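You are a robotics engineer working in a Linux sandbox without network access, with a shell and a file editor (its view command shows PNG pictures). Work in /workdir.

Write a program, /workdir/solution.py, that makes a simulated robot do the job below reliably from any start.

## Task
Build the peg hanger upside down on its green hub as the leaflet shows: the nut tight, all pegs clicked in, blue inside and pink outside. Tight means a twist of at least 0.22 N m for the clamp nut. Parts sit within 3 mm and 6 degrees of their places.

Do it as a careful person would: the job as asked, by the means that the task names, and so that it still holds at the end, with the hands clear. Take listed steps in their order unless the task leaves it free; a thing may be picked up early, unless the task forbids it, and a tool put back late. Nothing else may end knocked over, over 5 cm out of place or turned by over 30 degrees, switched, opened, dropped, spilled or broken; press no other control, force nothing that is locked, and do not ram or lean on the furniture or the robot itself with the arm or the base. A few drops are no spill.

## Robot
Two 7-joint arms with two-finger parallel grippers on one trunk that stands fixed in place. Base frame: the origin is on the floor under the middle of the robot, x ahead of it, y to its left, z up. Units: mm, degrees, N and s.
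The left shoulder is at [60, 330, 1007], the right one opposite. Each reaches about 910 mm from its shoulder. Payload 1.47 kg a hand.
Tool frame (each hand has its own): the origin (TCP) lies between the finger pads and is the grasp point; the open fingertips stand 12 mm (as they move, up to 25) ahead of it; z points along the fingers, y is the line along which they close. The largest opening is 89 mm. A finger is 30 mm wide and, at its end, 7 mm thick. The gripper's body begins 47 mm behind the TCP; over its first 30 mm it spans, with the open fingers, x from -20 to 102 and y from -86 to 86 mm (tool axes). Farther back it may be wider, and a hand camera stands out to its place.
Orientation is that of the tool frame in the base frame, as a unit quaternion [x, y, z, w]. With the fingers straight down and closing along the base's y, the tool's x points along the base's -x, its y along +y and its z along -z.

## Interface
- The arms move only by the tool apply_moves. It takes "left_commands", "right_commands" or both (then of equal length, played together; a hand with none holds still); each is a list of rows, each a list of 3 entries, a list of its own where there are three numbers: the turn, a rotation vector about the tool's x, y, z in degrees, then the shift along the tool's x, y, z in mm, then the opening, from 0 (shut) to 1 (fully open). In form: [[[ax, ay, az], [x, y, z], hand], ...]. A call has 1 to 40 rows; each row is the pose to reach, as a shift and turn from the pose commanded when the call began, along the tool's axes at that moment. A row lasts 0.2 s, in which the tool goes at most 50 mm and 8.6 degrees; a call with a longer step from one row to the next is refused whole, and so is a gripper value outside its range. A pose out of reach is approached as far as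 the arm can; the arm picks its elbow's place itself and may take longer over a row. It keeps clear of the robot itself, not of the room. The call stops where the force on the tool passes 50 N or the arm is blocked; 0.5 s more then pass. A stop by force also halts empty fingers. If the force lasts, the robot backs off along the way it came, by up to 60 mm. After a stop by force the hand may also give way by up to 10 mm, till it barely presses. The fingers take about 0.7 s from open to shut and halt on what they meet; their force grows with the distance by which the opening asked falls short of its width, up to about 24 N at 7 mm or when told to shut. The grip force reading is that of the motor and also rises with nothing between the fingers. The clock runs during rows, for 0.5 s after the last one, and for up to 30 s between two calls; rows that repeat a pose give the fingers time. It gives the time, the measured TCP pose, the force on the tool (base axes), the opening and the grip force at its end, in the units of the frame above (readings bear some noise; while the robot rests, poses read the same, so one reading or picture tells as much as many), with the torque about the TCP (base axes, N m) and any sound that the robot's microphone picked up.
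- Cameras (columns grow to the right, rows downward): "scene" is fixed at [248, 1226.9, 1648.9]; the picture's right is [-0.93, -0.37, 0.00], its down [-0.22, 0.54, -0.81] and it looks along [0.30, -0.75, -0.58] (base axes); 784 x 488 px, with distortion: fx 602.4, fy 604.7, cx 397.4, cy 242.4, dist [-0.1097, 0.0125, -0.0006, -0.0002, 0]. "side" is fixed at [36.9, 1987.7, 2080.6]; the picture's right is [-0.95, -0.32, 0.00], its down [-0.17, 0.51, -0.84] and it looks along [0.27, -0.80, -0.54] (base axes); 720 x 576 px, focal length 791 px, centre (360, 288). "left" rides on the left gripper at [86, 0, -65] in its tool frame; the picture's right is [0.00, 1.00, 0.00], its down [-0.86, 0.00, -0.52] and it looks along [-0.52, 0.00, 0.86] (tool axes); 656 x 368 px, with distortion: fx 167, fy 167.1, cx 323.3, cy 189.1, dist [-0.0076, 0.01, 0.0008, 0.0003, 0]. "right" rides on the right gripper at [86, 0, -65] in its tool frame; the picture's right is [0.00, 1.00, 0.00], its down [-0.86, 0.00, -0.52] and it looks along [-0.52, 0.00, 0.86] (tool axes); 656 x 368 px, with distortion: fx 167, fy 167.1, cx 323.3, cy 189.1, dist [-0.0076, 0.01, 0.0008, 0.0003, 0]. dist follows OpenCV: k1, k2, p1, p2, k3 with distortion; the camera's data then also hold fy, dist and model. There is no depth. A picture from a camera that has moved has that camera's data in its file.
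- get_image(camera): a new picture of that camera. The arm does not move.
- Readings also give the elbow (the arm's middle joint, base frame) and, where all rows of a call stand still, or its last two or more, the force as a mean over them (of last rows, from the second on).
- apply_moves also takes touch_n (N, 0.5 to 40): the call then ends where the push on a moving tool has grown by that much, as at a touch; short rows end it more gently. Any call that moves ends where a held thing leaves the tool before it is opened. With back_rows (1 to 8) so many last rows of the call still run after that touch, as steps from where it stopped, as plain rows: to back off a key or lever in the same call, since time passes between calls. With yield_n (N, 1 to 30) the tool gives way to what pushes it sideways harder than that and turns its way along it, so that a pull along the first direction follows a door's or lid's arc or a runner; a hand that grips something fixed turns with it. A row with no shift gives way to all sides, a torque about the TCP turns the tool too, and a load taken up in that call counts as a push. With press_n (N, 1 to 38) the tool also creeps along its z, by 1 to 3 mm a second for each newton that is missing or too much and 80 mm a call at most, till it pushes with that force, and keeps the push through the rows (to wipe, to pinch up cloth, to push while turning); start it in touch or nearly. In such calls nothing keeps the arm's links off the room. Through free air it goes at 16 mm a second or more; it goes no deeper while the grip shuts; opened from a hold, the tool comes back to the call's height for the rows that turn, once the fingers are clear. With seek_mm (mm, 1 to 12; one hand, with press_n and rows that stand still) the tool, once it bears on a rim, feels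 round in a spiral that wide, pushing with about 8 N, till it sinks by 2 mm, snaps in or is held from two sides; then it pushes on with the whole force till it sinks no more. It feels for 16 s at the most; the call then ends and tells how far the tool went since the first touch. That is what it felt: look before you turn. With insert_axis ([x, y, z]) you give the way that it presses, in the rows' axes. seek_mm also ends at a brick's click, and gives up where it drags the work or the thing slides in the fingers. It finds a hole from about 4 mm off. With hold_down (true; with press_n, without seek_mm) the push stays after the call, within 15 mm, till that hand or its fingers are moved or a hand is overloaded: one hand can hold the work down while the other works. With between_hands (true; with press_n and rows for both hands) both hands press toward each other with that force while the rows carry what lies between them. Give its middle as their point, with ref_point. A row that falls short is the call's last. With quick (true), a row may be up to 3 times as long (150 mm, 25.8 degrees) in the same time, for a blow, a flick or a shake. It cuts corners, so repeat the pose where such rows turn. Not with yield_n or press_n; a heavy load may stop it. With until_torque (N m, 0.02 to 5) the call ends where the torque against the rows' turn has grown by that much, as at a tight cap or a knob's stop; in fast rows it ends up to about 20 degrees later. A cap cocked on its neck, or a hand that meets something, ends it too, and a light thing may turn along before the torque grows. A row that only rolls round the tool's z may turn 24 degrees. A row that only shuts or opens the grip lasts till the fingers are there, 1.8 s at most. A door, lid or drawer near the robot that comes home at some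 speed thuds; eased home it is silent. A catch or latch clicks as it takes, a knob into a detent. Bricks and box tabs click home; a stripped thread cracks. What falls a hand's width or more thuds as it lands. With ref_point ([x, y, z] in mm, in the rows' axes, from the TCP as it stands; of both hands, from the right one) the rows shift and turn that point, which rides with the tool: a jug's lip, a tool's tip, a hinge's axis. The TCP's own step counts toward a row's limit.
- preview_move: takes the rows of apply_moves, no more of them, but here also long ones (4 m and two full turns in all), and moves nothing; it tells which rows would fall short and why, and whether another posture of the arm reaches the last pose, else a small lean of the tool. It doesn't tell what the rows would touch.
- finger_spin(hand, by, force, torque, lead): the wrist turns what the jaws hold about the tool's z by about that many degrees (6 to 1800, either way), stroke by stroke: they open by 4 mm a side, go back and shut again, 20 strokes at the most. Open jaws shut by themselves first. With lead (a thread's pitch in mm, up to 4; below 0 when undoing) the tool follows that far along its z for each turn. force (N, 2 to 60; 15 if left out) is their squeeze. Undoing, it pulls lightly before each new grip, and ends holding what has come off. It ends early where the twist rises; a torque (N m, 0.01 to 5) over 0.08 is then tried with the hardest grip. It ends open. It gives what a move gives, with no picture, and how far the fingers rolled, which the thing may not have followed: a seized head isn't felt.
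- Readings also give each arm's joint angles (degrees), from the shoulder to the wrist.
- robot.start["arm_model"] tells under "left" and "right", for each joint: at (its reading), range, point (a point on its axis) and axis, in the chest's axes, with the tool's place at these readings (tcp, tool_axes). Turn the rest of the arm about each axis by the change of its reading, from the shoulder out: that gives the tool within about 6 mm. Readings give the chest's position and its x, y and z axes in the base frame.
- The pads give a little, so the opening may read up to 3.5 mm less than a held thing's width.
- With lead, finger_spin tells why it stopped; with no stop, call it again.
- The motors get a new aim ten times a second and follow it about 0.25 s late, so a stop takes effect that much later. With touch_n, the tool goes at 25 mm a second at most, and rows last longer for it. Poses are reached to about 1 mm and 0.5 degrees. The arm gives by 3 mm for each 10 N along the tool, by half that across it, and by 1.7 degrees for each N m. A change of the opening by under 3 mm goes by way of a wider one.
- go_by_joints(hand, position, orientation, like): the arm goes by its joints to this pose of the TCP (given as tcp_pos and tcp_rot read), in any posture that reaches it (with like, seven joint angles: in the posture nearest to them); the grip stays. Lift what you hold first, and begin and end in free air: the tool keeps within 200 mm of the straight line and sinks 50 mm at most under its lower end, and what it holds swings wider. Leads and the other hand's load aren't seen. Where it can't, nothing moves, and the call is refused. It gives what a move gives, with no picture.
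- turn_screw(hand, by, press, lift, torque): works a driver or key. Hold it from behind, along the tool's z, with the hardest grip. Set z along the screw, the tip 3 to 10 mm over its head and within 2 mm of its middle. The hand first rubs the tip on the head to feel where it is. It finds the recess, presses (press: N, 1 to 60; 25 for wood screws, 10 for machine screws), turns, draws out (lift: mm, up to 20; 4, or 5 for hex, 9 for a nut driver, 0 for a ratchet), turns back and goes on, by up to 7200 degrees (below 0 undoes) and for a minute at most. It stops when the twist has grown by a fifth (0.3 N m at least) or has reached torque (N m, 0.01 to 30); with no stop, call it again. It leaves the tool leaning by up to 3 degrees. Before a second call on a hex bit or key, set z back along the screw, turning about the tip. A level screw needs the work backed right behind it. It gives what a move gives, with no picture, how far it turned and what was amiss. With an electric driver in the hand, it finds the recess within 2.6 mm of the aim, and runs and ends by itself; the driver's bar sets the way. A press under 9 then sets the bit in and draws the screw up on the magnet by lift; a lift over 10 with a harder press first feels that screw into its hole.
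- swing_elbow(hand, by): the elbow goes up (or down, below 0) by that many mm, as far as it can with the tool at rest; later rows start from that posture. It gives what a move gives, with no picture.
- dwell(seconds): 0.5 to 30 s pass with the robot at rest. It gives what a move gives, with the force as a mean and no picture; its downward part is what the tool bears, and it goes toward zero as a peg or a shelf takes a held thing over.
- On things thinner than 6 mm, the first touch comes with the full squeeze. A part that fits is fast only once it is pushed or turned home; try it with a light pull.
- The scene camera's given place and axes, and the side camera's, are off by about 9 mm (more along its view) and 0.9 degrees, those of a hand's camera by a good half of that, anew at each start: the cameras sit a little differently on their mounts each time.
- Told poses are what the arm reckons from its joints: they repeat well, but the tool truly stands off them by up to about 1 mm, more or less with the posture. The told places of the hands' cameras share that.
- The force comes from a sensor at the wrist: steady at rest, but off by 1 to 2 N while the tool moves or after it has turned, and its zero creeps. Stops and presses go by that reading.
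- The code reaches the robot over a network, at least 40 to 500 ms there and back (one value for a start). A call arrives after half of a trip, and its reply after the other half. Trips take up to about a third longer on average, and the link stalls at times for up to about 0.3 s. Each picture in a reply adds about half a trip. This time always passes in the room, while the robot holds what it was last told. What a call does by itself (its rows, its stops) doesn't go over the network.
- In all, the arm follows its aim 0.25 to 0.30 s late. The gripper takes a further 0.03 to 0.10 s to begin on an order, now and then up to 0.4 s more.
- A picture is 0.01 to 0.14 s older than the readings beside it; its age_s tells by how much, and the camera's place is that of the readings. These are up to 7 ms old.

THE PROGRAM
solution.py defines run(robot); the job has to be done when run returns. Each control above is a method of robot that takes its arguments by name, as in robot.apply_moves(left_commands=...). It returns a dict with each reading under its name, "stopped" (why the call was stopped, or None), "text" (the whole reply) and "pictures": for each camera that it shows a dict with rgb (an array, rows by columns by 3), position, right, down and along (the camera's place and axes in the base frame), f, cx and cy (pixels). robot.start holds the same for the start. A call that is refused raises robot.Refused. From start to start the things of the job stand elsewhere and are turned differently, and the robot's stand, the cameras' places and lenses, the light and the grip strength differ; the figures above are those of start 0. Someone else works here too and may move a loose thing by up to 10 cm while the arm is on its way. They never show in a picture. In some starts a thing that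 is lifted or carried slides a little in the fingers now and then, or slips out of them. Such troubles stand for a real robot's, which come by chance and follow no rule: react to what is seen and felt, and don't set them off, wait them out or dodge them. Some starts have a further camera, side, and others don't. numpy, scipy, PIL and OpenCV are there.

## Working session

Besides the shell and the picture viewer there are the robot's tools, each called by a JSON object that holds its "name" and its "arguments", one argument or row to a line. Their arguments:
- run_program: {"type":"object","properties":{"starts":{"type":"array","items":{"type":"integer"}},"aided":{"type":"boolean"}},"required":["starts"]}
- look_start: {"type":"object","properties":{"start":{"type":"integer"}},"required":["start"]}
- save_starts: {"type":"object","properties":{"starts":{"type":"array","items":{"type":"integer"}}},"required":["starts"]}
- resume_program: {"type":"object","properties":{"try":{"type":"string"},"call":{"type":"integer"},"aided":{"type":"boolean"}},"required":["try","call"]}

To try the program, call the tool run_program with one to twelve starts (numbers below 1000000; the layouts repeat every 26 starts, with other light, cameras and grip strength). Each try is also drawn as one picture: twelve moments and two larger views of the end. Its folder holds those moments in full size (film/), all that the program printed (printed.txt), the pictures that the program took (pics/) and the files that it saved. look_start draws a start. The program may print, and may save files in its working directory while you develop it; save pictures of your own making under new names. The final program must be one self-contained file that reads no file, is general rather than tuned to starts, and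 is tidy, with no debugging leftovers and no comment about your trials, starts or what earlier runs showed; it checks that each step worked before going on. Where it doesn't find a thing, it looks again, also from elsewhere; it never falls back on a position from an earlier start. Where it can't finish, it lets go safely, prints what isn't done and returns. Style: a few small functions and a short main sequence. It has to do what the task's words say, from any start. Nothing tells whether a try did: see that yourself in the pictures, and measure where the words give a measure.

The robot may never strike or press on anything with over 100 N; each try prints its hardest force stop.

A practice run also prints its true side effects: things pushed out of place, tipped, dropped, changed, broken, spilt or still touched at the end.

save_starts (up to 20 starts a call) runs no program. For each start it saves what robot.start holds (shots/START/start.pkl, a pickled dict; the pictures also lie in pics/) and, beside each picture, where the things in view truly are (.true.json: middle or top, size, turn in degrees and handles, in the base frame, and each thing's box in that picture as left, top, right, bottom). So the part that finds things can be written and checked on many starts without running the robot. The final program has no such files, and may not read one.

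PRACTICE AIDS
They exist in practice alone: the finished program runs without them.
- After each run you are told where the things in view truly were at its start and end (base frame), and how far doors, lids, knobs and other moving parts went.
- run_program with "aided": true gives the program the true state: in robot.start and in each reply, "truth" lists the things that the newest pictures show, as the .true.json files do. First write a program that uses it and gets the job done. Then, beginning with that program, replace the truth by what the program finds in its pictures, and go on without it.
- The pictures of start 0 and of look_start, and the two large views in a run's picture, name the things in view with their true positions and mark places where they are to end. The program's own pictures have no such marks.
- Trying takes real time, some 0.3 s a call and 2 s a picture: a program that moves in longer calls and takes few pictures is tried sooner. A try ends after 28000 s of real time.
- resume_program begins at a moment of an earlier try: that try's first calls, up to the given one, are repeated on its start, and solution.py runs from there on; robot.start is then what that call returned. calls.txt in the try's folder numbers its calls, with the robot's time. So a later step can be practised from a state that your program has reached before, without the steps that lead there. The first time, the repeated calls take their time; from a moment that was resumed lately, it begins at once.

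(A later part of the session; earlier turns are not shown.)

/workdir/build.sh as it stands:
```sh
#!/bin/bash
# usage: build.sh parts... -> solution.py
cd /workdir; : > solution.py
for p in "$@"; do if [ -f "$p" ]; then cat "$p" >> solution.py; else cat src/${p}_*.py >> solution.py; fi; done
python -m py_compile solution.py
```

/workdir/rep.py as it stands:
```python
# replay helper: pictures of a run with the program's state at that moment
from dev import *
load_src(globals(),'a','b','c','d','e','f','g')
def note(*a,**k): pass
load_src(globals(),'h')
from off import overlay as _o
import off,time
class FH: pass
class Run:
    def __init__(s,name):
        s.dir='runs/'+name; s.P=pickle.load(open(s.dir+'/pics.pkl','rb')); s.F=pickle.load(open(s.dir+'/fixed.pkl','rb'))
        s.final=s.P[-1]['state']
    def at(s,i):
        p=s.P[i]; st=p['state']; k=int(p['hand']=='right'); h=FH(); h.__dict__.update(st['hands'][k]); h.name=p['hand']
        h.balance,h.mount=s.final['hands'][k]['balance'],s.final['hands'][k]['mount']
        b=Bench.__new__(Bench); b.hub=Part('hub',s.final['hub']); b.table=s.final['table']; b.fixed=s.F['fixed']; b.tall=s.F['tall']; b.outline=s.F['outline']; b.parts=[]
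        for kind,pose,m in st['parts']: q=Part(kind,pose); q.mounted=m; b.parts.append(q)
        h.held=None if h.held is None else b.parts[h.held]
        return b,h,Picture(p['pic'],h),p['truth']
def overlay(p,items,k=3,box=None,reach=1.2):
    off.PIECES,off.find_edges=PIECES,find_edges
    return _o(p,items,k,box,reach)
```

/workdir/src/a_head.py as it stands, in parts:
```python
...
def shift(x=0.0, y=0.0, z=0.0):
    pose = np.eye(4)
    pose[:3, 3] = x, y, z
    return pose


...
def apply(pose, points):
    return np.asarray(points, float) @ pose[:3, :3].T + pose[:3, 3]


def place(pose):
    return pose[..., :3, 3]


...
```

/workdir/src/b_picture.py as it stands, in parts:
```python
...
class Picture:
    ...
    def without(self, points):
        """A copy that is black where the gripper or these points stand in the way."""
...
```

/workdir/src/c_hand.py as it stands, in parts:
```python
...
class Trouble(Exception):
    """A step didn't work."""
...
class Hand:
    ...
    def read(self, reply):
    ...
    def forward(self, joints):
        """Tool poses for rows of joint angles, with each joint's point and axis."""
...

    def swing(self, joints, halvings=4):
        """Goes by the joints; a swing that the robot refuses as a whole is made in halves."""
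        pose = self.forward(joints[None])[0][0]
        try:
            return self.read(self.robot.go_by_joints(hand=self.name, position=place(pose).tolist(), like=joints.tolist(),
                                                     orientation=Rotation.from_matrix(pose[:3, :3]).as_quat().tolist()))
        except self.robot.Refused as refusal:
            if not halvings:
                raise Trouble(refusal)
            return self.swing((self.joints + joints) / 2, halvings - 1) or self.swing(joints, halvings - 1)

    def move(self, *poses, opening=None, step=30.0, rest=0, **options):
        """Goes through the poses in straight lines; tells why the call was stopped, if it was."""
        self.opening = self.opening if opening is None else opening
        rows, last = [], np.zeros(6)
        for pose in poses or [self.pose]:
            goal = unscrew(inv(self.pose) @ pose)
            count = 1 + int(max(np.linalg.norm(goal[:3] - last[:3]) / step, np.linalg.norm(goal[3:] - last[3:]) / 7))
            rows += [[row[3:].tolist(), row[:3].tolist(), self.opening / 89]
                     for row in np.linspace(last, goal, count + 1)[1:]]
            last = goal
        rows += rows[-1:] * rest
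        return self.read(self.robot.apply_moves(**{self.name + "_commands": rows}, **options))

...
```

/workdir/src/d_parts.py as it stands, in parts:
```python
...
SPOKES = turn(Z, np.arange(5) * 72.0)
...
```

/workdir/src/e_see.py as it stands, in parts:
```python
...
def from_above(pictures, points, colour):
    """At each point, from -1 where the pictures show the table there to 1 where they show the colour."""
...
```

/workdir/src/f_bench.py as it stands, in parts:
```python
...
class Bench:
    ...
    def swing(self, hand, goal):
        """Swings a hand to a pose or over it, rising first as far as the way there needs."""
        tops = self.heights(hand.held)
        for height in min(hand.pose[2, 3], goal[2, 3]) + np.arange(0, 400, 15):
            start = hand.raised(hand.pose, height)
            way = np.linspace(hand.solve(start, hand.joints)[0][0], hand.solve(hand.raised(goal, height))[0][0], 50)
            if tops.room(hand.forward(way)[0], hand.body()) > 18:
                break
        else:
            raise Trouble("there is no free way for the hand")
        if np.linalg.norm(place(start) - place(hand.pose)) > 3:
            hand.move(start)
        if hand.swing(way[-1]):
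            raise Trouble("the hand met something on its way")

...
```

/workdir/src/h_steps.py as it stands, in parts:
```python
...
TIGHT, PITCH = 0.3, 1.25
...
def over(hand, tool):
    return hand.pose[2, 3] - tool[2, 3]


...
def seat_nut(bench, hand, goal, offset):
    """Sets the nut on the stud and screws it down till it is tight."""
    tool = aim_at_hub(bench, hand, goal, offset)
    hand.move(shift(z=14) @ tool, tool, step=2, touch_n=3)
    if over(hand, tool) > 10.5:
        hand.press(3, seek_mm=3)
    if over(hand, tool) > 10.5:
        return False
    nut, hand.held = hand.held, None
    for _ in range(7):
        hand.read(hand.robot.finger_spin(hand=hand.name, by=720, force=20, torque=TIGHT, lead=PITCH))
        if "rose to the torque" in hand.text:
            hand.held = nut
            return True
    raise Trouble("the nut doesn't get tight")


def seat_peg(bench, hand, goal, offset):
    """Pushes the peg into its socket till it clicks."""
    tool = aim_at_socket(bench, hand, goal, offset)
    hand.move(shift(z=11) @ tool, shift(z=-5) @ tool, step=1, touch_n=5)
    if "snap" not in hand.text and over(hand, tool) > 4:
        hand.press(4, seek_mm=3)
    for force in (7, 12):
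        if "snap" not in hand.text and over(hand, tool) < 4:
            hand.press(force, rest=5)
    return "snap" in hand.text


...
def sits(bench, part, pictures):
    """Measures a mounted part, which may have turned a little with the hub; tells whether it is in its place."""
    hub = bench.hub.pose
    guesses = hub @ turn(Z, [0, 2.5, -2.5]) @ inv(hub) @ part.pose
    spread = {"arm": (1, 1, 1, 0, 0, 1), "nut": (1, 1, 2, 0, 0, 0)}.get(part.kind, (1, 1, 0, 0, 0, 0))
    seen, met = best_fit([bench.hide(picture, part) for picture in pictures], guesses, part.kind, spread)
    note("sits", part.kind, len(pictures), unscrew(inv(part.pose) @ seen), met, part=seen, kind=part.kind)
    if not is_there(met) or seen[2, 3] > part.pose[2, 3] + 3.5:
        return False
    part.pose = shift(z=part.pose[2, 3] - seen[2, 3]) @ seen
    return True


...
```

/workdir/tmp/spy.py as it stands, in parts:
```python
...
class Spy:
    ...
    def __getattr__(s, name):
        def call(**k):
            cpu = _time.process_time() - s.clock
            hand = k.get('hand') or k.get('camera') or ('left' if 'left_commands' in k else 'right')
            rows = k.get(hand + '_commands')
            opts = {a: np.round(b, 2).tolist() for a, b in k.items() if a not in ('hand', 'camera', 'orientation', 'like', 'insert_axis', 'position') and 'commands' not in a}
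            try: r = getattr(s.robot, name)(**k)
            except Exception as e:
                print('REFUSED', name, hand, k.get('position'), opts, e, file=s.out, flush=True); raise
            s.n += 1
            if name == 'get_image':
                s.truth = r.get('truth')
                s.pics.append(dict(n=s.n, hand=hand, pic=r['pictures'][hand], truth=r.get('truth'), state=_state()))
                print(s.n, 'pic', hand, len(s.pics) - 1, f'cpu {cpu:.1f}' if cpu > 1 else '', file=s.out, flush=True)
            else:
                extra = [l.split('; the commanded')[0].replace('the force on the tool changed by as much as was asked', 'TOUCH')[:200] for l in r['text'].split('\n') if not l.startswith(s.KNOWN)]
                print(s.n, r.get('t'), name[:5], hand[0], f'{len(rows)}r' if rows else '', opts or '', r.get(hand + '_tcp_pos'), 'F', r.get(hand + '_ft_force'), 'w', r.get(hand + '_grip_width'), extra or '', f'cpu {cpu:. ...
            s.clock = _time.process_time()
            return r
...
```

```bash
cd /workdir && export OMP_NUM_THREADS=1 && python - <<'E'
import re
s=open('src/c_hand.py').read()
old=s[s.index('    def swing(self, joints, halvings=4):'):s.index('    def move(self')]
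new='''    def swing(self, goal):
        """Goes by the joints, in legs so short that the robot has no other way to choose; tells why it stopped, if it did."""
        legs = np.linspace(self.joints, goal, 2 + int(abs(goal - self.joints).max() / 55))[1:]
        for joints, pose in zip(legs, self.forward(legs)[0]):
            try:
                reply = self.robot.go_by_joints(hand=self.name, position=place(pose).tolist(), like=joints.tolist(),
                                                orientation=Rotation.from_matrix(pose[:3, :3]).as_quat().tolist())
            except self.robot.Refused as refusal:
                return str(refusal)
            if self.read(reply):
                return reply["stopped"]

'''
open('src/c_hand.py','w').write(s.replace(old,new))
s=open('src/f_bench.py').read()
s=s.replace('''        if hand.swing(way[-1]):
            raise Trouble("the hand met something on its way")''','''        if hand.swing(way[-1]):
            raise Trouble("the hand didn't get through")''')
open('src/f_bench.py','w').write(s)
s=open('src/h_steps.py').read()
old=s[s.index('    nut, hand.held = hand.held, None'):s.index('def seat_peg')]
new='''    nut, hand.held, way = hand.held, None, over(hand, tool)
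    while way > -8:
        reply = hand.robot.finger_spin(hand=hand.name, by=720, force=20, torque=TIGHT, lead=PITCH)
        hand.read(reply)
        way -= PITCH * max(reply["fingers rolled"], 90) / 360
        if "rose to the torque" in hand.text and way < 3:
            hand.held = nut
            return True
    raise Trouble("the nut doesn't come down tight")


'''
s=s.replace(old,new)
s=s.replace('''    spread = {"arm": (1, 1, 1, 0, 0, 1), "nut": (1, 1, 2, 0, 0, 0)}.get(part.kind, (1, 1, 0, 0, 0, 0))
''','''    spread = (1, 1, 1, 0, 0, 1) if part.kind == "arm" else (1, 1, 0, 0, 0, 0)
''')
s=s.replace('''    hub = bench.hub.pose
    guesses =''','''    if part.kind == "nut":
        return from_above(pictures, apply(part.pose, place(SPOKES @ shift(28, 0, 4))), "green").mean() > 0.4
    hub = bench.hub.pose
    guesses =''')
open('src/h_steps.py','w').write(s)
s=open('tmp/spy.py').read()
s=s.replace('''                print(s.n, r.get('t'), name[:5]''','''                if name == 'go_by_joints':
                    dj = np.array(r[hand + '_joint angles']) - k['like']
                    if abs(dj).max() > 4: extra.append(f'JOINTS {dj.round().tolist()}')
                if name == 'finger_spin': extra.append([a for a in r if 'left' not in a and 'right' not in a])
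                print(s.n, r.get('t'), name[:5]''')
open('tmp/spy.py','w').write(s)
E
cat > t37.py <<'E'
from rep import *
for name,ids in (('018_start13',[56,57,58,59,60,61,62,63,64]),('018_start4',range(44,56))):
    r=Run(name); hub=r.final['hub']
    print([round(float(from_above([r.at(i)[2].without(np.zeros((0,3)))],apply(hub@shift(z=12),place(SPOKES@shift(28,0,4))),'green').mean()),2) for i in ids])
E
python t37.py; grep -n "rolled" runs/018_start4/trace.txt | cut -c1-220; grep -rn "rolled" runs/00*/printed.txt runs/01[0-3]*/printed.txt | head -5 | cut -c1-300
```

```text
[0.8, 0.8, 1.0, 1.0, 1.0, 1.0, 1.0, 1.0, 1.0]
[0.0, 0.6, 0.8, 1.0, 1.0, 1.0, 1.0, 1.0, 1.0, 1.0, 1.0, 0.0]
205:169 366.8 finge l  {'by': 720, 'force': 20, 'torque': 0.3, 'lead': 1.25} [642.9, 0.9, 843.0] F [0.1, 0.0, 0.2] w 48.3 ['fingers rolled: 720.0', 'strokes: 5'] 
206:170 418.2 finge l  {'by': 720, 'force': 20, 'torque': 0.3, 'lead': 1.25} [643.0, 0.8, 842.1] F [0.1, 0.0, 0.5] w 48.3 ['fingers rolled: 720.0', 'strokes: 5'] 
207:171 469.4 finge l  {'by': 720, 'force': 20, 'torque': 0.3, 'lead': 1.25} [643.4, -0.1, 841.1] F [0.2, 0.0, 0.5] w 48.3 ['fingers rolled: 720.0', 'strokes: 5'] 
208:172 490.7 finge l  {'by': 720, 'force': 20, 'torque': 0.3, 'lead': 1.25} [643.4, 0.0, 841.6] F [0.2, 0.0, -0.2] w 48.3 ['fingers rolled: 10.0', 'strokes: 2', 'stopped: the twist at the wrist rose to the torque asked 
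```

```bash
cd /workdir && cat > solution.py <<'E'
def run(robot):
    r = robot.finger_spin(hand="left", by=20, force=20, torque=0.3, lead=1.25)
    print({k: v for k, v in r.items() if 'left' not in k and 'right' not in k and k not in ('pictures', 'truth', 'text')})
E
```

```text
(no output)
```

{"name": "run_program", "arguments": {
  "starts": [0],
  "aided": true
}}

```text
start 0: the program ran to its end; ended at 3 s after 1 calls; force stops 0; side effects: none; picture: runs/019_start0/film.png
truly, at the start (base frame, mm): hanger arm middle [537.0, 418.0, 727.0], turned 44.0 degrees; hanger arm middle [597.0, 323.0, 727.0], turned 175.0 degrees; hanger arm middle [500.0, 210.0, 727.0], turned 75.0 degrees; hanger arm middle [718.0, 401.0, 727.0], turned 175.0 degrees; hanger arm middle [779.0, 285.0, 727.0], turned 51.0 degrees; swivel peg middle [532.0, -185.0, 767.0], turned 0.0 degrees; swivel peg middle [580.0, -185.0, 767.0], turned 0.0 degrees; swivel peg middle [628.0, -245.0, 767.0], turned 0.0 degrees; swivel peg middle [676.0, -185.0, 767.0], turned 0.0 degrees; swivel peg middle [532.0, -245.0, 767.0], turned 0.0 degrees; swivel peg middle [724.0, -245.0, 767.0], turned 0.0 degrees; swivel peg middle [628.0, -185.0, 767.0], turned 0.0 degrees; swivel peg middle [724.0, -185.0, 767.0], turned 0.0 degrees; swivel peg middle [676.0, -245.0, 767.0], turned 0.0 degrees; swivel peg middle [580.0, -245.0, 767.0], turned 0.0 degrees; clamp nut middle [588.0, -83.0, 731.0], turned 47.0 degrees
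truly, at the end (base frame, mm): hanger arm middle [537.0, 418.0, 727.0], turned 44.0 degrees; hanger arm middle [597.0, 323.0, 727.0], turned 175.0 degrees; hanger arm middle [500.0, 210.0, 727.0], turned 75.0 degrees; hanger arm middle [718.0, 401.0, 727.0], turned 175.0 degrees; hanger arm middle [779.0, 285.0, 727.0], turned 51.0 degrees; swivel peg middle [532.0, -185.0, 767.0], turned 0.0 degrees; swivel peg middle [580.0, -185.0, 767.0], turned 0.0 degrees; swivel peg middle [628.0, -245.0, 767.0], turned 0.0 degrees; swivel peg middle [676.0, -185.0, 767.0], turned 0.0 degrees; swivel peg middle [532.0, -245.0, 767.0], turned 0.0 degrees; swivel peg middle [724.0, -245.0, 767.0], turned 0.0 degrees; swivel peg middle [628.0, -185.0, 767.0], turned 0.0 degrees; swivel peg middle [724.0, -185.0, 767.0], turned 0.0 degrees; swivel peg middle [676.0, -245.0, 767.0], turned 0.0 degrees; swivel peg middle [580.0, -245.0, 767.0], turned 0.0 degrees; clamp nut middle [588.0, -83.0, 731.0], turned 47.0 degrees
{'stopped': 'the jaws are shut, and hold nothing', 't': 2.8, 'chest position': [0.2, -0.1, 1007.1], 'chest axes': [[1.0, 0.0, 0.0], [0.0, 1.0, 0.0], [0.0, 0.0, 1.0]], 'fingers rolled': 0.0, 'strokes': 0}
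```

```bash
cd /workdir && python - <<'E'
s=open('src/h_steps.py').read()
old=s[s.index('    nut, hand.held, way = hand.held'):s.index('def seat_peg')]
new='''    nut, hand.held, way, stopped = hand.held, None, over(hand, tool), None
    while way > -8 and not stopped:
        reply = hand.robot.finger_spin(hand=hand.name, by=720, force=20, torque=TIGHT, lead=PITCH)
        stopped, way = hand.read(reply), way - PITCH * reply["fingers rolled"] / 360
    if way > 3 or "rose to the torque" not in hand.text:
        raise Trouble("the nut doesn't come down tight")
    hand.held = nut
    return True


'''
open('src/h_steps.py','w').write(s.replace(old,new))
s=open('tmp/spy.py').read()
s=s.replace('''                if name == 'finger_spin': extra.append([a for a in r if 'left' not in a and 'right' not in a])\n''','')
open('tmp/spy.py','w').write(s)
E
./build.sh a b c d e f g h tmp/spy.py
```

```text
(no output)
```

{"name": "run_program", "arguments": {
  "starts": [4,5,6,8,10,13,14,15,17,18,19,21],
  "aided": true
}}

```text
start 4: the program ran to its end; ended at 1174 s after 611 calls; force stops 0; side effects: none; picture: runs/020_start4/film.png
truly, at the start (base frame, mm): hanger arm middle [574.0, 166.0, 727.0], turned -161.0 degrees; hanger arm middle [802.0, 331.0, 727.0], turned -113.0 degrees; hanger arm middle [784.0, 102.0, 727.0], turned 129.0 degrees; hanger arm middle [461.0, 100.0, 727.0], turned -99.0 degrees; hanger arm middle [683.0, 301.0, 727.0], turned -97.0 degrees; swivel peg middle [532.0, -285.0, 767.0], turned 0.0 degrees; swivel peg middle [580.0, -285.0, 767.0], turned 0.0 degrees; swivel peg middle [628.0, -345.0, 767.0], turned 0.0 degrees; swivel peg middle [676.0, -285.0, 767.0], turned 0.0 degrees; swivel peg middle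 [532.0, -345.0, 767.0], turned 0.0 degrees; swivel peg middle [724.0, -345.0, 767.0], turned 0.0 degrees; swivel peg middle [628.0, -285.0, 767.0], turned 0.0 degrees; swivel peg middle [724.0, -285.0, 767.0], turned 0.0 degrees; swivel peg middle [676.0, -345.0, 767.0], turned 0.0 degrees; swivel peg middle [580.0, -345.0, 767.0], turned 0.0 degrees; clamp nut middle [519.0, -198.0, 731.0], turned -16.0 degrees
truly, at the end (base frame, mm): hanger arm middle [675.0, -87.0, 801.0], turned -69.0 degrees; hanger arm middle [567.0, 55.0, 801.0], turned 146.0 degrees; hanger arm middle [569.0, -55.0, 801.0], turned -142.0 degrees; hanger arm middle [737.0, 4.0, 801.0], turned 3.0 degrees; hanger arm middle [671.0, 90.0, 801.0], turned 73.0 degrees; swivel peg middle [744.0, 5.0, 840.0], turned -177.0 degrees; swivel peg middle [802.0, 8.0, 840.0], turned 3.0 degrees; swivel peg middle [564.0, -59.0, 840.0], turned 38.0 degrees; swivel peg middle [698.0, -147.0, 840.0], turned -69.0 degrees; swivel peg middle [677.0, -93.0, 840.0], turned -69.0 degrees; swivel peg middle [514.0, 91.0, 840.0], turned 145.0 degrees; swivel peg middle [672.0, 96.0, 840.0], turned -106.0 degrees; swivel peg middle [518.0, -95.0, 840.0], turned -141.0 degrees; swivel peg middle [561.0, 58.0, 840.0], turned 146.0 degrees; swivel peg middle [689.0, 152.0, 840.0], turned 73.0 degrees; clamp nut middle [643.0, 1.0, 817.0], turned -20.0 degrees
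Looking again: a hanger arm isn't in its place.
The peg hanger is built.

start 5: the program ran to its end; ended at 1164 s after 644 calls; force stops 0; side effects: none; picture: runs/020_start5/film.png
truly, at the start (base frame, mm): hanger arm middle [386.0, 477.0, 727.0], turned 70.0 degrees; hanger arm middle [447.0, 447.0, 727.0], turned 90.0 degrees; hanger arm middle [434.0, 262.0, 727.0], turned -78.0 degrees; hanger arm middle [675.0, 219.0, 727.0], turned -95.0 degrees; hanger arm middle [533.0, 413.0, 727.0], turned 112.0 degrees; swivel peg middle [432.0, -185.0, 767.0], turned 0.0 degrees; swivel peg middle [480.0, -185.0, 767.0], turned 0.0 degrees; swivel peg middle [528.0, -245.0, 767.0], turned 0.0 degrees; swivel peg middle [576.0, -185.0, 767.0], turned 0.0 degrees; swivel peg middle [432.0, -245.0, 767.0], turned 0.0 degrees; swivel peg middle [624.0, -245.0, 767.0], turned 0.0 degrees; swivel peg middle [528.0, -185.0, 767.0], turned 0.0 degrees; swivel peg middle [624.0, -185.0, 767.0], turned 0.0 degrees; swivel peg middle [576.0, -245.0, 767.0], turned 0.0 degrees; swivel peg middle [480.0, -245.0, 767.0], turned 0.0 degrees; clamp nut middle [473.0, -95.0, 731.0], turned 87.0 degrees
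truly, at the end (base frame, mm): hanger arm middle [572.0, 11.0, 801.0], turned -71.0 degrees; hanger arm middle [466.0, 152.0, 801.0], turned 146.0 degrees; hanger arm middle [467.0, 43.0, 801.0], turned -143.0 degrees; hanger arm middle [570.0, 189.0, 801.0], turned 73.0 degrees; hanger arm middle [636.0, 102.0, 801.0], turned 2.0 degrees; swivel peg middle [574.0, 5.0, 840.0], turned -70.0 degrees; swivel peg middle [588.0, 251.0, 840.0], turned 74.0 degrees; swivel peg middle [461.0, 156.0, 840.0], turned 147.0 degrees; swivel peg middle [594.0, -50.0, 840.0], turned -71.0 degrees; swivel peg middle [643.0, 102.0, 840.0], turned 2.0 degrees; swivel peg middle [412.0, 188.0, 840.0], turned 145.0 degrees; swivel peg middle [572.0, 195.0, 840.0], turned 74.0 degrees; swivel peg middle [416.0, 3.0, 840.0], turned 37.0 degrees; swivel peg middle [462.0, 39.0, 840.0], turned 37.0 degrees; swivel peg middle [701.0, 104.0, 840.0], turned 3.0 degrees; clamp nut middle [542.0, 99.0, 817.0], turned 71.0 degrees
Looking again: a hanger arm isn't in its place.
The peg hanger is built.

start 6: the program ran to its end; ended at 921 s after 617 calls; force stops 0; side effects: none; picture: runs/020_start6/film.png
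truly, at the start (base frame, mm): hanger arm middle [500.0, 424.0, 727.0], turned -81.0 degrees; hanger arm middle [308.0, 273.0, 727.0], turned -84.0 degrees; hanger arm middle [455.0, 182.0, 727.0], turned -96.0 degrees; hanger arm middle [639.0, 44.0, 727.0], turned 27.0 degrees; hanger arm middle [634.0, 177.0, 727.0], turned 40.0 degrees; swivel peg middle [382.0, -285.0, 767.0], turned 0.0 degrees; swivel peg middle [430.0, -285.0, 767.0], turned 0.0 degrees; swivel peg middle [478.0, -345.0, 767.0], turned 0.0 degrees; swivel peg middle [526.0, -285.0, 767.0], turned 0.0 degrees; swivel peg middle [382.0, -345.0, 767.0], turned 0.0 degrees; swivel peg middle [574.0, -345.0, 767.0], turned 0.0 degrees; swivel peg middle [478.0, -285.0, 767.0], turned 0.0 degrees; swivel peg middle [574.0, -285.0, 767.0], turned 0.0 degrees; swivel peg middle [526.0, -345.0, 767.0], turned 0.0 degrees; swivel peg middle [430.0, -345.0, 767.0], turned 0.0 degrees; clamp nut middle [420.0, -158.0, 731.0], turned -88.0 degrees
truly, at the end (base frame, mm): hanger arm middle [588.0, 0.0, 801.0], turned 0.0 degrees; hanger arm middle [417.0, 56.0, 801.0], turned 144.0 degrees; hanger arm middle [523.0, 90.0, 801.0], turned 71.0 degrees; hanger arm middle [521.0, -89.0, 801.0], turned -73.0 degrees; hanger arm middle [417.0, -54.0, 801.0], turned -145.0 degrees; swivel peg middle [382.0, -285.0, 767.0], turned 0.0 degrees; swivel peg middle [430.0, -285.0, 767.0], turned 0.0 degrees; swivel peg middle [478.0, -345.0, 767.0], turned 0.0 degrees; swivel peg middle [526.0, -285.0, 767.0], turned 0.0 degrees; swivel peg middle [382.0, -345.0, 767.0], turned 0.0 degrees; swivel peg middle [574.0, -345.0, 767.0], turned 0.0 degrees; swivel peg middle [478.0, -285.0, 767.0], turned 0.0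 degrees; swivel peg middle [574.0, -285.0, 767.0], turned 0.0 degrees; swivel peg middle [526.0, -345.0, 767.0], turned 0.0 degrees; swivel peg middle [430.0, -345.0, 767.0], turned 0.0 degrees; clamp nut middle [420.0, -158.0, 731.0], turned -88.0 degrees
Looking again: a part slipped out of the fingers.
Looking again: a part slipped out of the fingers.
Looking again: the clamp nut isn't where it was.
Looking again: the clamp nut isn't where it was.
Looking again: the clamp nut isn't where it was.
Looking again: the clamp nut isn't where it was.
Looking again: the clamp nut isn't where it was.
Looking again: the clamp nut isn't where it was.
Looking again: the clamp nut isn't where it was.
Looking again: the clamp nut isn't where it was.
Stopped: a clamp nut couldn't be fitted. Not fitted: 1 x clamp nut, 5 x blue peg, 5 x pink peg

start 8: the program ran to its end; ended at 1155 s after 659 calls; force stops 0; side effects: none; picture: runs/020_start8/film.png
truly, at the start (base frame, mm): hanger arm middle [449.0, 212.0, 727.0], turned -154.0 degrees; hanger arm middle [405.0, 415.0, 727.0], turned -61.0 degrees; hanger arm middle [501.0, 368.0, 727.0], turned 94.0 degrees; hanger arm middle [607.0, 423.0, 727.0], turned 166.0 degrees; hanger arm middle [636.0, 268.0, 727.0], turned 91.0 degrees; swivel peg middle [432.0, -235.0, 767.0], turned 0.0 degrees; swivel peg middle [480.0, -235.0, 767.0], turned 0.0 degrees; swivel peg middle [528.0, -295.0, 767.0], turned 0.0 degrees; swivel peg middle [576.0, -235.0, 767.0], turned 0.0 degrees; swivel peg middle [432.0, -295.0, 767.0], turned 0.0 degrees; swivel peg middle [624.0, -295.0, 767.0], turned 0.0 degrees; swivel peg middle [528.0, -235.0, 767.0], turned 0.0 degrees; swivel peg middle [624.0, -235.0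, 767.0], turned 0.0 degrees; swivel peg middle [576.0, -295.0, 767.0], turned 0.0 degrees; swivel peg middle [480.0, -295.0, 767.0], turned 0.0 degrees; clamp nut middle [430.0, -125.0, 731.0], turned -44.0 degrees
truly, at the end (base frame, mm): hanger arm middle [467.0, -4.0, 801.0], turned -144.0 degrees; hanger arm middle [468.0, 106.0, 801.0], turned 144.0 degrees; hanger arm middle [572.0, 139.0, 801.0], turned 72.0 degrees; hanger arm middle [573.0, -38.0, 801.0], turned -70.0 degrees; hanger arm middle [636.0, 51.0, 801.0], turned 1.0 degrees; swivel peg middle [462.0, -8.0, 840.0], turned -143.0 degrees; swivel peg middle [700.0, 53.0, 840.0], turned 2.0 degrees; swivel peg middle [574.0, 145.0, 840.0], turned 73.0 degrees; swivel peg middle [594.0, -98.0, 840.0], turned -70.0 degrees; swivel peg middle [642.0, 52.0, 840.0], turned 2.0 degrees; swivel peg middle [415.0, 144.0, 840.0], turned 144.0 degrees; swivel peg middle [575.0, -44.0, 840.0], turned -69.0 degrees; swivel peg middle [415.0, -42.0, 840.0], turned 37.0 degrees; swivel peg middle [462.0, 110.0, 840.0], turned 144.0 degrees; swivel peg middle [593.0, 200.0, 840.0], turned 72.0 degrees; clamp nut middle [543.0, 50.0, 817.0], turned -50.0 degrees
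Looking again: a hanger arm isn't in its place.
The peg hanger is built.

start 10: the program ran to its end; ended at 1317 s after 728 calls; force stops 0; side effects: none; picture: runs/020_start10/film.png
truly, at the start (base frame, mm): hanger arm middle [753.0, 96.0, 727.0], turned 83.0 degrees; hanger arm middle [548.0, 266.0, 727.0], turned 85.0 degrees; hanger arm middle [706.0, 228.0, 727.0], turned -14.0 degrees; hanger arm middle [459.0, 113.0, 727.0], turned 165.0 degrees; hanger arm middle [596.0, 108.0, 727.0], turned -90.0 degrees; swivel peg middle [482.0, -335.0, 767.0], turned 0.0 degrees; swivel peg middle [530.0, -335.0, 767.0], turned 0.0 degrees; swivel peg middle [578.0, -395.0, 767.0], turned 0.0 degrees; swivel peg middle [626.0, -335.0, 767.0], turned 0.0 degrees; swivel peg middle [482.0, -395.0, 767.0], turned 0.0 degrees; swivel peg middle [674.0, -395.0, 767.0], turned 0.0 degrees; swivel peg middle [578.0, -335.0, 767.0], turned 0.0 degrees; swivel peg middle [674.0, -335.0, 767.0], turned 0.0 degrees; swivel peg middle [626.0, -395.0, 767.0], turned 0.0 degrees; swivel peg middle [530.0, -395.0, 767.0], turned 0.0 degrees; clamp nut middle [419.0, -62.0, 731.0], turned -32.0 degrees
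truly, at the end (base frame, mm): hanger arm middle [621.0, 40.0, 801.0], turned 73.0 degrees; hanger arm middle [517.0, 5.0, 801.0], turned 145.0 degrees; hanger arm middle [518.0, -105.0, 801.0], turned -143.0 degrees; hanger arm middle [623.0, -137.0, 801.0], turned -70.0 degrees; hanger arm middle [686.0, -48.0, 801.0], turned 1.0 degrees; swivel peg middle [626.0, -143.0, 840.0], turned -69.0 degrees; swivel peg middle [750.0, -47.0, 840.0], turned -179.0 degrees; swivel peg middle [623.0, 46.0, 840.0], turned 73.0 degrees; swivel peg middle [645.0, -198.0, 840.0], turned -68.0 degrees; swivel peg middle [692.0, -48.0, 840.0], turned 2.0 degrees; swivel peg middle [464.0, 42.0, 840.0], turned 145.0 degrees; swivel peg middle [513.0, -109.0, 840.0], turned -142.0 degrees; swivel peg middle [467.0, -144.0, 840.0], turned -142.0 degrees; swivel peg middle [512.0, 9.0, 840.0], turned 145.0 degrees; swivel peg middle [640.0, 101.0, 840.0], turned -106.0 degrees; clamp nut middle [593.0, -49.0, 817.0], turned -54.0 degrees
Looking again: a hanger arm isn't in its place.
Looking again: a hanger arm isn't in its place.
The peg hanger is built.

start 13: the program ran to its end; ended at 1371 s after 664 calls; force stops 0; side effects: none; picture: runs/020_start13/film.png
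truly, at the start (base frame, mm): hanger arm middle [530.0, 357.0, 727.0], turned 120.0 degrees; hanger arm middle [771.0, 404.0, 727.0], turned 93.0 degrees; hanger arm middle [613.0, 464.0, 727.0], turned 91.0 degrees; hanger arm middle [670.0, 496.0, 727.0], turned 92.0 degrees; hanger arm middle [720.0, 459.0, 727.0], turned 84.0 degrees; swivel peg middle [532.0, -135.0, 767.0], turned 0.0 degrees; swivel peg middle [580.0, -135.0, 767.0], turned 0.0 degrees; swivel peg middle [628.0, -195.0, 767.0], turned 0.0 degrees; swivel peg middle [676.0, -135.0, 767.0], turned 0.0 degrees; swivel peg middle [532.0, -195.0, 767.0], turned 0.0 degrees; swivel peg middle [724.0, -195.0, 767.0], turned 0.0 degrees; swivel peg middle [628.0, -135.0, 767.0], turned 0.0 degrees; swivel peg middle [724.0, -135.0, 767.0], turned 0.0 degrees; swivel peg middle [676.0, -195.0, 767.0], turned 0.0 degrees; swivel peg middle [580.0, -195.0, 767.0], turned 0.0 degrees; clamp nut middle [572.0, -345.0, 731.0], turned -118.0 degrees
truly, at the end (base frame, mm): hanger arm middle [673.0, 61.0, 801.0], turned -71.0 degrees; hanger arm middle [567.0, 204.0, 801.0], turned 146.0 degrees; hanger arm middle [569.0, 93.0, 801.0], turned -142.0 degrees; hanger arm middle [671.0, 239.0, 801.0], turned 74.0 degrees; hanger arm middle [737.0, 150.0, 801.0], turned 1.0 degrees; swivel peg middle [675.0, 55.0, 840.0], turned -70.0 degrees; swivel peg middle [688.0, 301.0, 840.0], turned 73.0 degrees; swivel peg middle [672.0, 245.0, 840.0], turned 73.0 degrees; swivel peg middle [801.0, 151.0, 840.0], turned 1.0 degrees; swivel peg middle [562.0, 207.0, 840.0], turned 146.0 degrees; swivel peg middle [518.0, 53.0, 840.0], turned 38.0 degrees; swivel peg middle [743.0, 151.0, 840.0], turned 0.0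 degrees; swivel peg middle [695.0, 0.0, 840.0], turned 109.0 degrees; swivel peg middle [564.0, 89.0, 840.0], turned 38.0 degrees; swivel peg middle [514.0, 240.0, 840.0], turned 145.0 degrees; clamp nut middle [643.0, 150.0, 817.0], turned -131.0 degrees
Looking again: a hanger arm isn't in its place.
The peg hanger is built.

start 14: the program ran to its end; ended at 1303 s after 693 calls; force stops 0; side effects: none; picture: runs/020_start14/film.png
truly, at the start (base frame, mm): hanger arm middle [504.0, 348.0, 727.0], turned 76.0 degrees; hanger arm middle [800.0, 202.0, 727.0], turned -79.0 degrees; hanger arm middle [603.0, 109.0, 727.0], turned 86.0 degrees; hanger arm middle [618.0, 299.0, 727.0], turned 88.0 degrees; hanger arm middle [703.0, 289.0, 727.0], turned -99.0 degrees; swivel peg middle [532.0, -335.0, 767.0], turned 0.0 degrees; swivel peg middle [580.0, -335.0, 767.0], turned 0.0 degrees; swivel peg middle [628.0, -395.0, 767.0], turned 0.0 degrees; swivel peg middle [676.0, -335.0, 767.0], turned 0.0 degrees; swivel peg middle [532.0, -395.0, 767.0], turned 0.0 degrees; swivel peg middle [724.0, -395.0, 767.0], turned 0.0 degrees; swivel peg middle [628.0, -335.0, 767.0], turned 0.0 degrees; swivel peg middle [724.0, -335.0, 767.0], turned 0.0 degrees; swivel peg middle [676.0, -395.0, 767.0], turned 0.0 degrees; swivel peg middle [580.0, -395.0, 767.0], turned 0.0 degrees; clamp nut middle [525.0, -49.0, 731.0], turned -86.0 degrees
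truly, at the end (base frame, mm): hanger arm middle [568.0, -106.0, 801.0], turned -143.0 degrees; hanger arm middle [736.0, -49.0, 801.0], turned 1.0 degrees; hanger arm middle [673.0, -138.0, 801.0], turned -71.0 degrees; hanger arm middle [566.0, 4.0, 801.0], turned 145.0 degrees; hanger arm middle [670.0, 39.0, 801.0], turned 73.0 degrees; swivel peg middle [672.0, 45.0, 840.0], turned -107.0 degrees; swivel peg middle [801.0, -47.0, 840.0], turned 1.0 degrees; swivel peg middle [562.0, -110.0, 840.0], turned -142.0 degrees; swivel peg middle [694.0, -199.0, 840.0], turned -70.0 degrees; swivel peg middle [743.0, -48.0, 840.0], turned -179.0 degrees; swivel peg middle [513.0, 41.0, 840.0], turned 145.0 degrees; swivel peg middle [675.0, -144.0, 840.0], turned -71.0 degrees; swivel peg middle [516.0, -145.0, 840.0], turned -142.0 degrees; swivel peg middle [561.0, 8.0, 840.0], turned 146.0 degrees; swivel peg middle [688.0, 101.0, 840.0], turned 73.0 degrees; clamp nut middle [643.0, -50.0, 817.0], turned -101.0 degrees
Looking again: the hanger arm isn't where it was.
Looking again: a hanger arm isn't in its place.
The peg hanger is built.

start 15: the program ran to its end; ended at 1215 s after 661 calls; force stops 0; side effects: none; picture: runs/020_start15/film.png
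truly, at the start (base frame, mm): hanger arm middle [466.0, 60.0, 727.0], turned 72.0 degrees; hanger arm middle [582.0, 206.0, 727.0], turned -127.0 degrees; hanger arm middle [793.0, 19.0, 727.0], turned 125.0 degrees; hanger arm middle [672.0, 243.0, 727.0], turned -100.0 degrees; hanger arm middle [765.0, 348.0, 727.0], turned 80.0 degrees; swivel peg middle [532.0, -335.0, 767.0], turned 0.0 degrees; swivel peg middle [580.0, -335.0, 767.0], turned 0.0 degrees; swivel peg middle [628.0, -395.0, 767.0], turned 0.0 degrees; swivel peg middle [676.0, -335.0, 767.0], turned 0.0 degrees; swivel peg middle [532.0, -395.0, 767.0], turned 0.0 degrees; swivel peg middle [724.0, -395.0, 767.0], turned 0.0 degrees; swivel peg middle [628.0, -335.0, 767.0], turned 0.0 degrees; swivel peg middle [724.0, -335.0, 767.0], turned 0.0 degrees; swivel peg middle [676.0, -395.0, 767.0], turned 0.0 degrees; swivel peg middle [580.0, -395.0, 767.0], turned 0.0 degrees; clamp nut middle [616.0, -188.0, 731.0], turned 155.0 degrees
truly, at the end (base frame, mm): hanger arm middle [675.0, -137.0, 801.0], turned -69.0 degrees; hanger arm middle [736.0, -47.0, 801.0], turned 3.0 degrees; hanger arm middle [569.0, -107.0, 801.0], turned -142.0 degrees; hanger arm middle [566.0, 3.0, 801.0], turned 146.0 degrees; hanger arm middle [669.0, 39.0, 801.0], turned 74.0 degrees; swivel peg middle [671.0, 46.0, 840.0], turned -106.0 degrees; swivel peg middle [698.0, -198.0, 840.0], turned -68.0 degrees; swivel peg middle [564.0, -111.0, 840.0], turned -141.0 degrees; swivel peg middle [687.0, 101.0, 840.0], turned 74.0 degrees; swivel peg middle [742.0, -46.0, 840.0], turned -177.0 degrees; swivel peg middle [513.0, 39.0, 840.0], turned 146.0 degrees; swivel peg middle [677.0, -143.0, 840.0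], turned -69.0 degrees; swivel peg middle [518.0, -147.0, 840.0], turned -142.0 degrees; swivel peg middle [561.0, 7.0, 840.0], turned 145.0 degrees; swivel peg middle [800.0, -43.0, 840.0], turned 4.0 degrees; clamp nut middle [643.0, -50.0, 817.0], turned 145.0 degrees
Looking again: the blue peg isn't where it was.
Looking again: a hanger arm isn't in its place.
The peg hanger is built.

start 17: the program ran to its end; ended at 1208 s after 640 calls; force stops 0; side effects: none; picture: runs/020_start17/film.png
truly, at the start (base frame, mm): hanger arm middle [537.0, 173.0, 727.0], turned -170.0 degrees; hanger arm middle [552.0, 393.0, 727.0], turned -125.0 degrees; hanger arm middle [420.0, 282.0, 727.0], turned -90.0 degrees; hanger arm middle [718.0, 128.0, 727.0], turned -84.0 degrees; hanger arm middle [694.0, 394.0, 727.0], turned -132.0 degrees; swivel peg middle [482.0, -285.0, 767.0], turned 0.0 degrees; swivel peg middle [530.0, -285.0, 767.0], turned 0.0 degrees; swivel peg middle [578.0, -345.0, 767.0], turned 0.0 degrees; swivel peg middle [626.0, -285.0, 767.0], turned 0.0 degrees; swivel peg middle [482.0, -345.0, 767.0], turned 0.0 degrees; swivel peg middle [674.0, -345.0, 767.0], turned 0.0 degrees; swivel peg middle [578.0, -285.0, 767.0], turned 0.0 degrees; swivel peg middle [674.0, -285.0, 767.0], turned 0.0 degrees; swivel peg middle [626.0, -345.0, 767.0], turned 0.0 degrees; swivel peg middle [530.0, -345.0, 767.0], turned 0.0 degrees; clamp nut middle [790.0, -83.0, 731.0], turned 92.0 degrees
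truly, at the end (base frame, mm): hanger arm middle [623.0, -88.0, 801.0], turned -70.0 degrees; hanger arm middle [687.0, 1.0, 801.0], turned 1.0 degrees; hanger arm middle [518.0, -56.0, 801.0], turned -143.0 degrees; hanger arm middle [517.0, 54.0, 801.0], turned 145.0 degrees; hanger arm middle [621.0, 89.0, 801.0], turned 74.0 degrees; swivel peg middle [693.0, 1.0, 840.0], turned -179.0 degrees; swivel peg middle [751.0, 2.0, 840.0], turned -179.0 degrees; swivel peg middle [512.0, 58.0, 840.0], turned 144.0 degrees; swivel peg middle [645.0, -149.0, 840.0], turned -70.0 degrees; swivel peg middle [513.0, -60.0, 840.0], turned 38.0 degrees; swivel peg middle [465.0, 91.0, 840.0], turned 145.0 degrees; swivel peg middle [625.0, -94.0, 840.0], turned -71.0 degrees; swivel peg middle [467.0, -95.0, 840.0], turned 38.0 degrees; swivel peg middle [622.0, 95.0, 840.0], turned 74.0 degrees; swivel peg middle [639.0, 151.0, 840.0], turned -105.0 degrees; clamp nut middle [593.0, 0.0, 817.0], turned 91.0 degrees
Looking again: a hanger arm isn't in its place.
The peg hanger is built.

start 18: the program ran to its end; ended at 1196 s after 637 calls; force stops 0; side effects: none; picture: runs/020_start18/film.png
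truly, at the start (base frame, mm): hanger arm middle [504.0, 353.0, 727.0], turned -155.0 degrees; hanger arm middle [481.0, 533.0, 727.0], turned -101.0 degrees; hanger arm middle [626.0, 484.0, 727.0], turned 73.0 degrees; hanger arm middle [720.0, 301.0, 727.0], turned 97.0 degrees; hanger arm middle [755.0, 532.0, 727.0], turned -106.0 degrees; swivel peg middle [482.0, -135.0, 767.0], turned 0.0 degrees; swivel peg middle [530.0, -135.0, 767.0], turned 0.0 degrees; swivel peg middle [578.0, -195.0, 767.0], turned 0.0 degrees; swivel peg middle [626.0, -135.0, 767.0], turned 0.0 degrees; swivel peg middle [482.0, -195.0, 767.0], turned 0.0 degrees; swivel peg middle [674.0, -195.0, 767.0], turned 0.0 degrees; swivel peg middle [578.0, -135.0, 767.0], turned 0.0 degrees; swivel peg middle [674.0, -135.0, 767.0], turned 0.0 degrees; swivel peg middle [626.0, -195.0, 767.0], turned 0.0 degrees; swivel peg middle [530.0, -195.0, 767.0], turned 0.0 degrees; clamp nut middle [408.0, -157.0, 731.0], turned -88.0 degrees
truly, at the end (base frame, mm): hanger arm middle [516.0, 204.0, 801.0], turned 145.0 degrees; hanger arm middle [624.0, 62.0, 801.0], turned -70.0 degrees; hanger arm middle [620.0, 240.0, 801.0], turned 74.0 degrees; hanger arm middle [687.0, 152.0, 801.0], turned 2.0 degrees; hanger arm middle [519.0, 93.0, 801.0], turned -142.0 degrees; swivel peg middle [622.0, 247.0, 840.0], turned 75.0 degrees; swivel peg middle [751.0, 154.0, 840.0], turned -179.0 degrees; swivel peg middle [514.0, 89.0, 840.0], turned 37.0 degrees; swivel peg middle [646.0, 1.0, 840.0], turned -71.0 degrees; swivel peg middle [693.0, 153.0, 840.0], turned 2.0 degrees; swivel peg middle [463.0, 240.0, 840.0], turned 145.0 degrees; swivel peg middle [626.0, 56.0, 840.0], turned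 -70.0 degrees; swivel peg middle [468.0, 53.0, 840.0], turned 37.0 degrees; swivel peg middle [511.0, 207.0, 840.0], turned 146.0 degrees; swivel peg middle [637.0, 302.0, 840.0], turned 74.0 degrees; clamp nut middle [593.0, 150.0, 817.0], turned -102.0 degrees
Looking again: a hanger arm isn't in its place.
The peg hanger is built.

start 19: the program ran to its end; ended at 1142 s after 640 calls; force stops 0; side effects: none; picture: runs/020_start19/film.png
truly, at the start (base frame, mm): hanger arm middle [384.0, -26.0, 727.0], turned 79.0 degrees; hanger arm middle [490.0, 175.0, 727.0], turned -121.0 degrees; hanger arm middle [413.0, 283.0, 727.0], turned -91.0 degrees; hanger arm middle [666.0, 140.0, 727.0], turned 86.0 degrees; hanger arm middle [669.0, 394.0, 727.0], turned -132.0 degrees; swivel peg middle [432.0, -285.0, 767.0], turned 0.0 degrees; swivel peg middle [480.0, -285.0, 767.0], turned 0.0 degrees; swivel peg middle [528.0, -345.0, 767.0], turned 0.0 degrees; swivel peg middle [576.0, -285.0, 767.0], turned 0.0 degrees; swivel peg middle [432.0, -345.0, 767.0], turned 0.0 degrees; swivel peg middle [624.0, -345.0, 767.0], turned 0.0 degrees; swivel peg middle [528.0, -285.0, 767.0], turned 0.0 degrees; swivel peg middle [624.0, -285.0, 767.0], turned 0.0 degrees; swivel peg middle [576.0, -345.0, 767.0], turned 0.0 degrees; swivel peg middle [480.0, -345.0, 767.0], turned 0.0 degrees; clamp nut middle [750.0, -63.0, 731.0], turned -15.0 degrees
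truly, at the end (base frame, mm): hanger arm middle [469.0, -57.0, 801.0], turned -142.0 degrees; hanger arm middle [465.0, 52.0, 801.0], turned 148.0 degrees; hanger arm middle [575.0, -88.0, 801.0], turned -70.0 degrees; hanger arm middle [636.0, 3.0, 801.0], turned 2.0 degrees; hanger arm middle [569.0, 91.0, 801.0], turned 75.0 degrees; swivel peg middle [577.0, -94.0, 840.0], turned -70.0 degrees; swivel peg middle [701.0, 5.0, 840.0], turned -178.0 degrees; swivel peg middle [643.0, 3.0, 840.0], turned 2.0 degrees; swivel peg middle [597.0, -148.0, 840.0], turned -70.0 degrees; swivel peg middle [464.0, -61.0, 840.0], turned 40.0 degrees; swivel peg middle [418.0, -97.0, 840.0], turned 38.0 degrees; swivel peg middle [459.0, 56.0, 840.0], turned 148.0 degrees; swivel peg middle [410.0, 87.0, 840.0], turned 148.0 degrees; swivel peg middle [571.0, 97.0, 840.0], turned 75.0 degrees; swivel peg middle [586.0, 153.0, 840.0], turned -106.0 degrees; clamp nut middle [543.0, 1.0, 817.0], turned -16.0 degrees
Looking again: a hanger arm isn't in its place.
The peg hanger is built.

start 21: the program ran to its end; ended at 1095 s after 616 calls; force stops 0; side effects: none; picture: runs/020_start21/film.png
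truly, at the start (base frame, mm): hanger arm middle [527.0, 209.0, 727.0], turned -78.0 degrees; hanger arm middle [453.0, 256.0, 727.0], turned -96.0 degrees; hanger arm middle [595.0, 208.0, 727.0], turned 95.0 degrees; hanger arm middle [299.0, 395.0, 727.0], turned -104.0 degrees; hanger arm middle [396.0, 426.0, 727.0], turned -91.0 degrees; swivel peg middle [332.0, -235.0, 767.0], turned 0.0 degrees; swivel peg middle [380.0, -235.0, 767.0], turned 0.0 degrees; swivel peg middle [428.0, -295.0, 767.0], turned 0.0 degrees; swivel peg middle [476.0, -235.0, 767.0], turned 0.0 degrees; swivel peg middle [332.0, -295.0, 767.0], turned 0.0 degrees; swivel peg middle [524.0, -295.0, 767.0], turned 0.0 degrees; swivel peg middle [428.0, -235.0, 767.0], turned 0.0 degrees; swivel peg middle [524.0, -235.0, 767.0], turned 0.0 degrees; swivel peg middle [476.0, -295.0, 767.0], turned 0.0 degrees; swivel peg middle [380.0, -295.0, 767.0], turned 0.0 degrees; clamp nut middle [602.0, -135.0, 731.0], turned -82.0 degrees
truly, at the end (base frame, mm): hanger arm middle [475.0, -38.0, 801.0], turned -69.0 degrees; hanger arm middle [536.0, 51.0, 801.0], turned 2.0 degrees; hanger arm middle [366.0, 103.0, 801.0], turned 146.0 degrees; hanger arm middle [470.0, 139.0, 801.0], turned 74.0 degrees; hanger arm middle [368.0, -6.0, 801.0], turned -142.0 degrees; swivel peg middle [363.0, -10.0, 840.0], turned -142.0 degrees; swivel peg middle [498.0, -98.0, 840.0], turned -69.0 degrees; swivel peg middle [472.0, 145.0, 840.0], turned 74.0 degrees; swivel peg middle [312.0, 140.0, 840.0], turned -34.0 degrees; swivel peg middle [477.0, -44.0, 840.0], turned -68.0 degrees; swivel peg middle [601.0, 53.0, 840.0], turned 2.0 degrees; swivel peg middle [360.0, 107.0, 840.0], turned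 -34.0 degrees; swivel peg middle [488.0, 201.0, 840.0], turned 74.0 degrees; swivel peg middle [543.0, 52.0, 840.0], turned 3.0 degrees; swivel peg middle [317.0, -45.0, 840.0], turned -142.0 degrees; clamp nut middle [443.0, 50.0, 817.0], turned -101.0 degrees
Looking again: a hanger arm isn't in its place.
The peg hanger is built.
```

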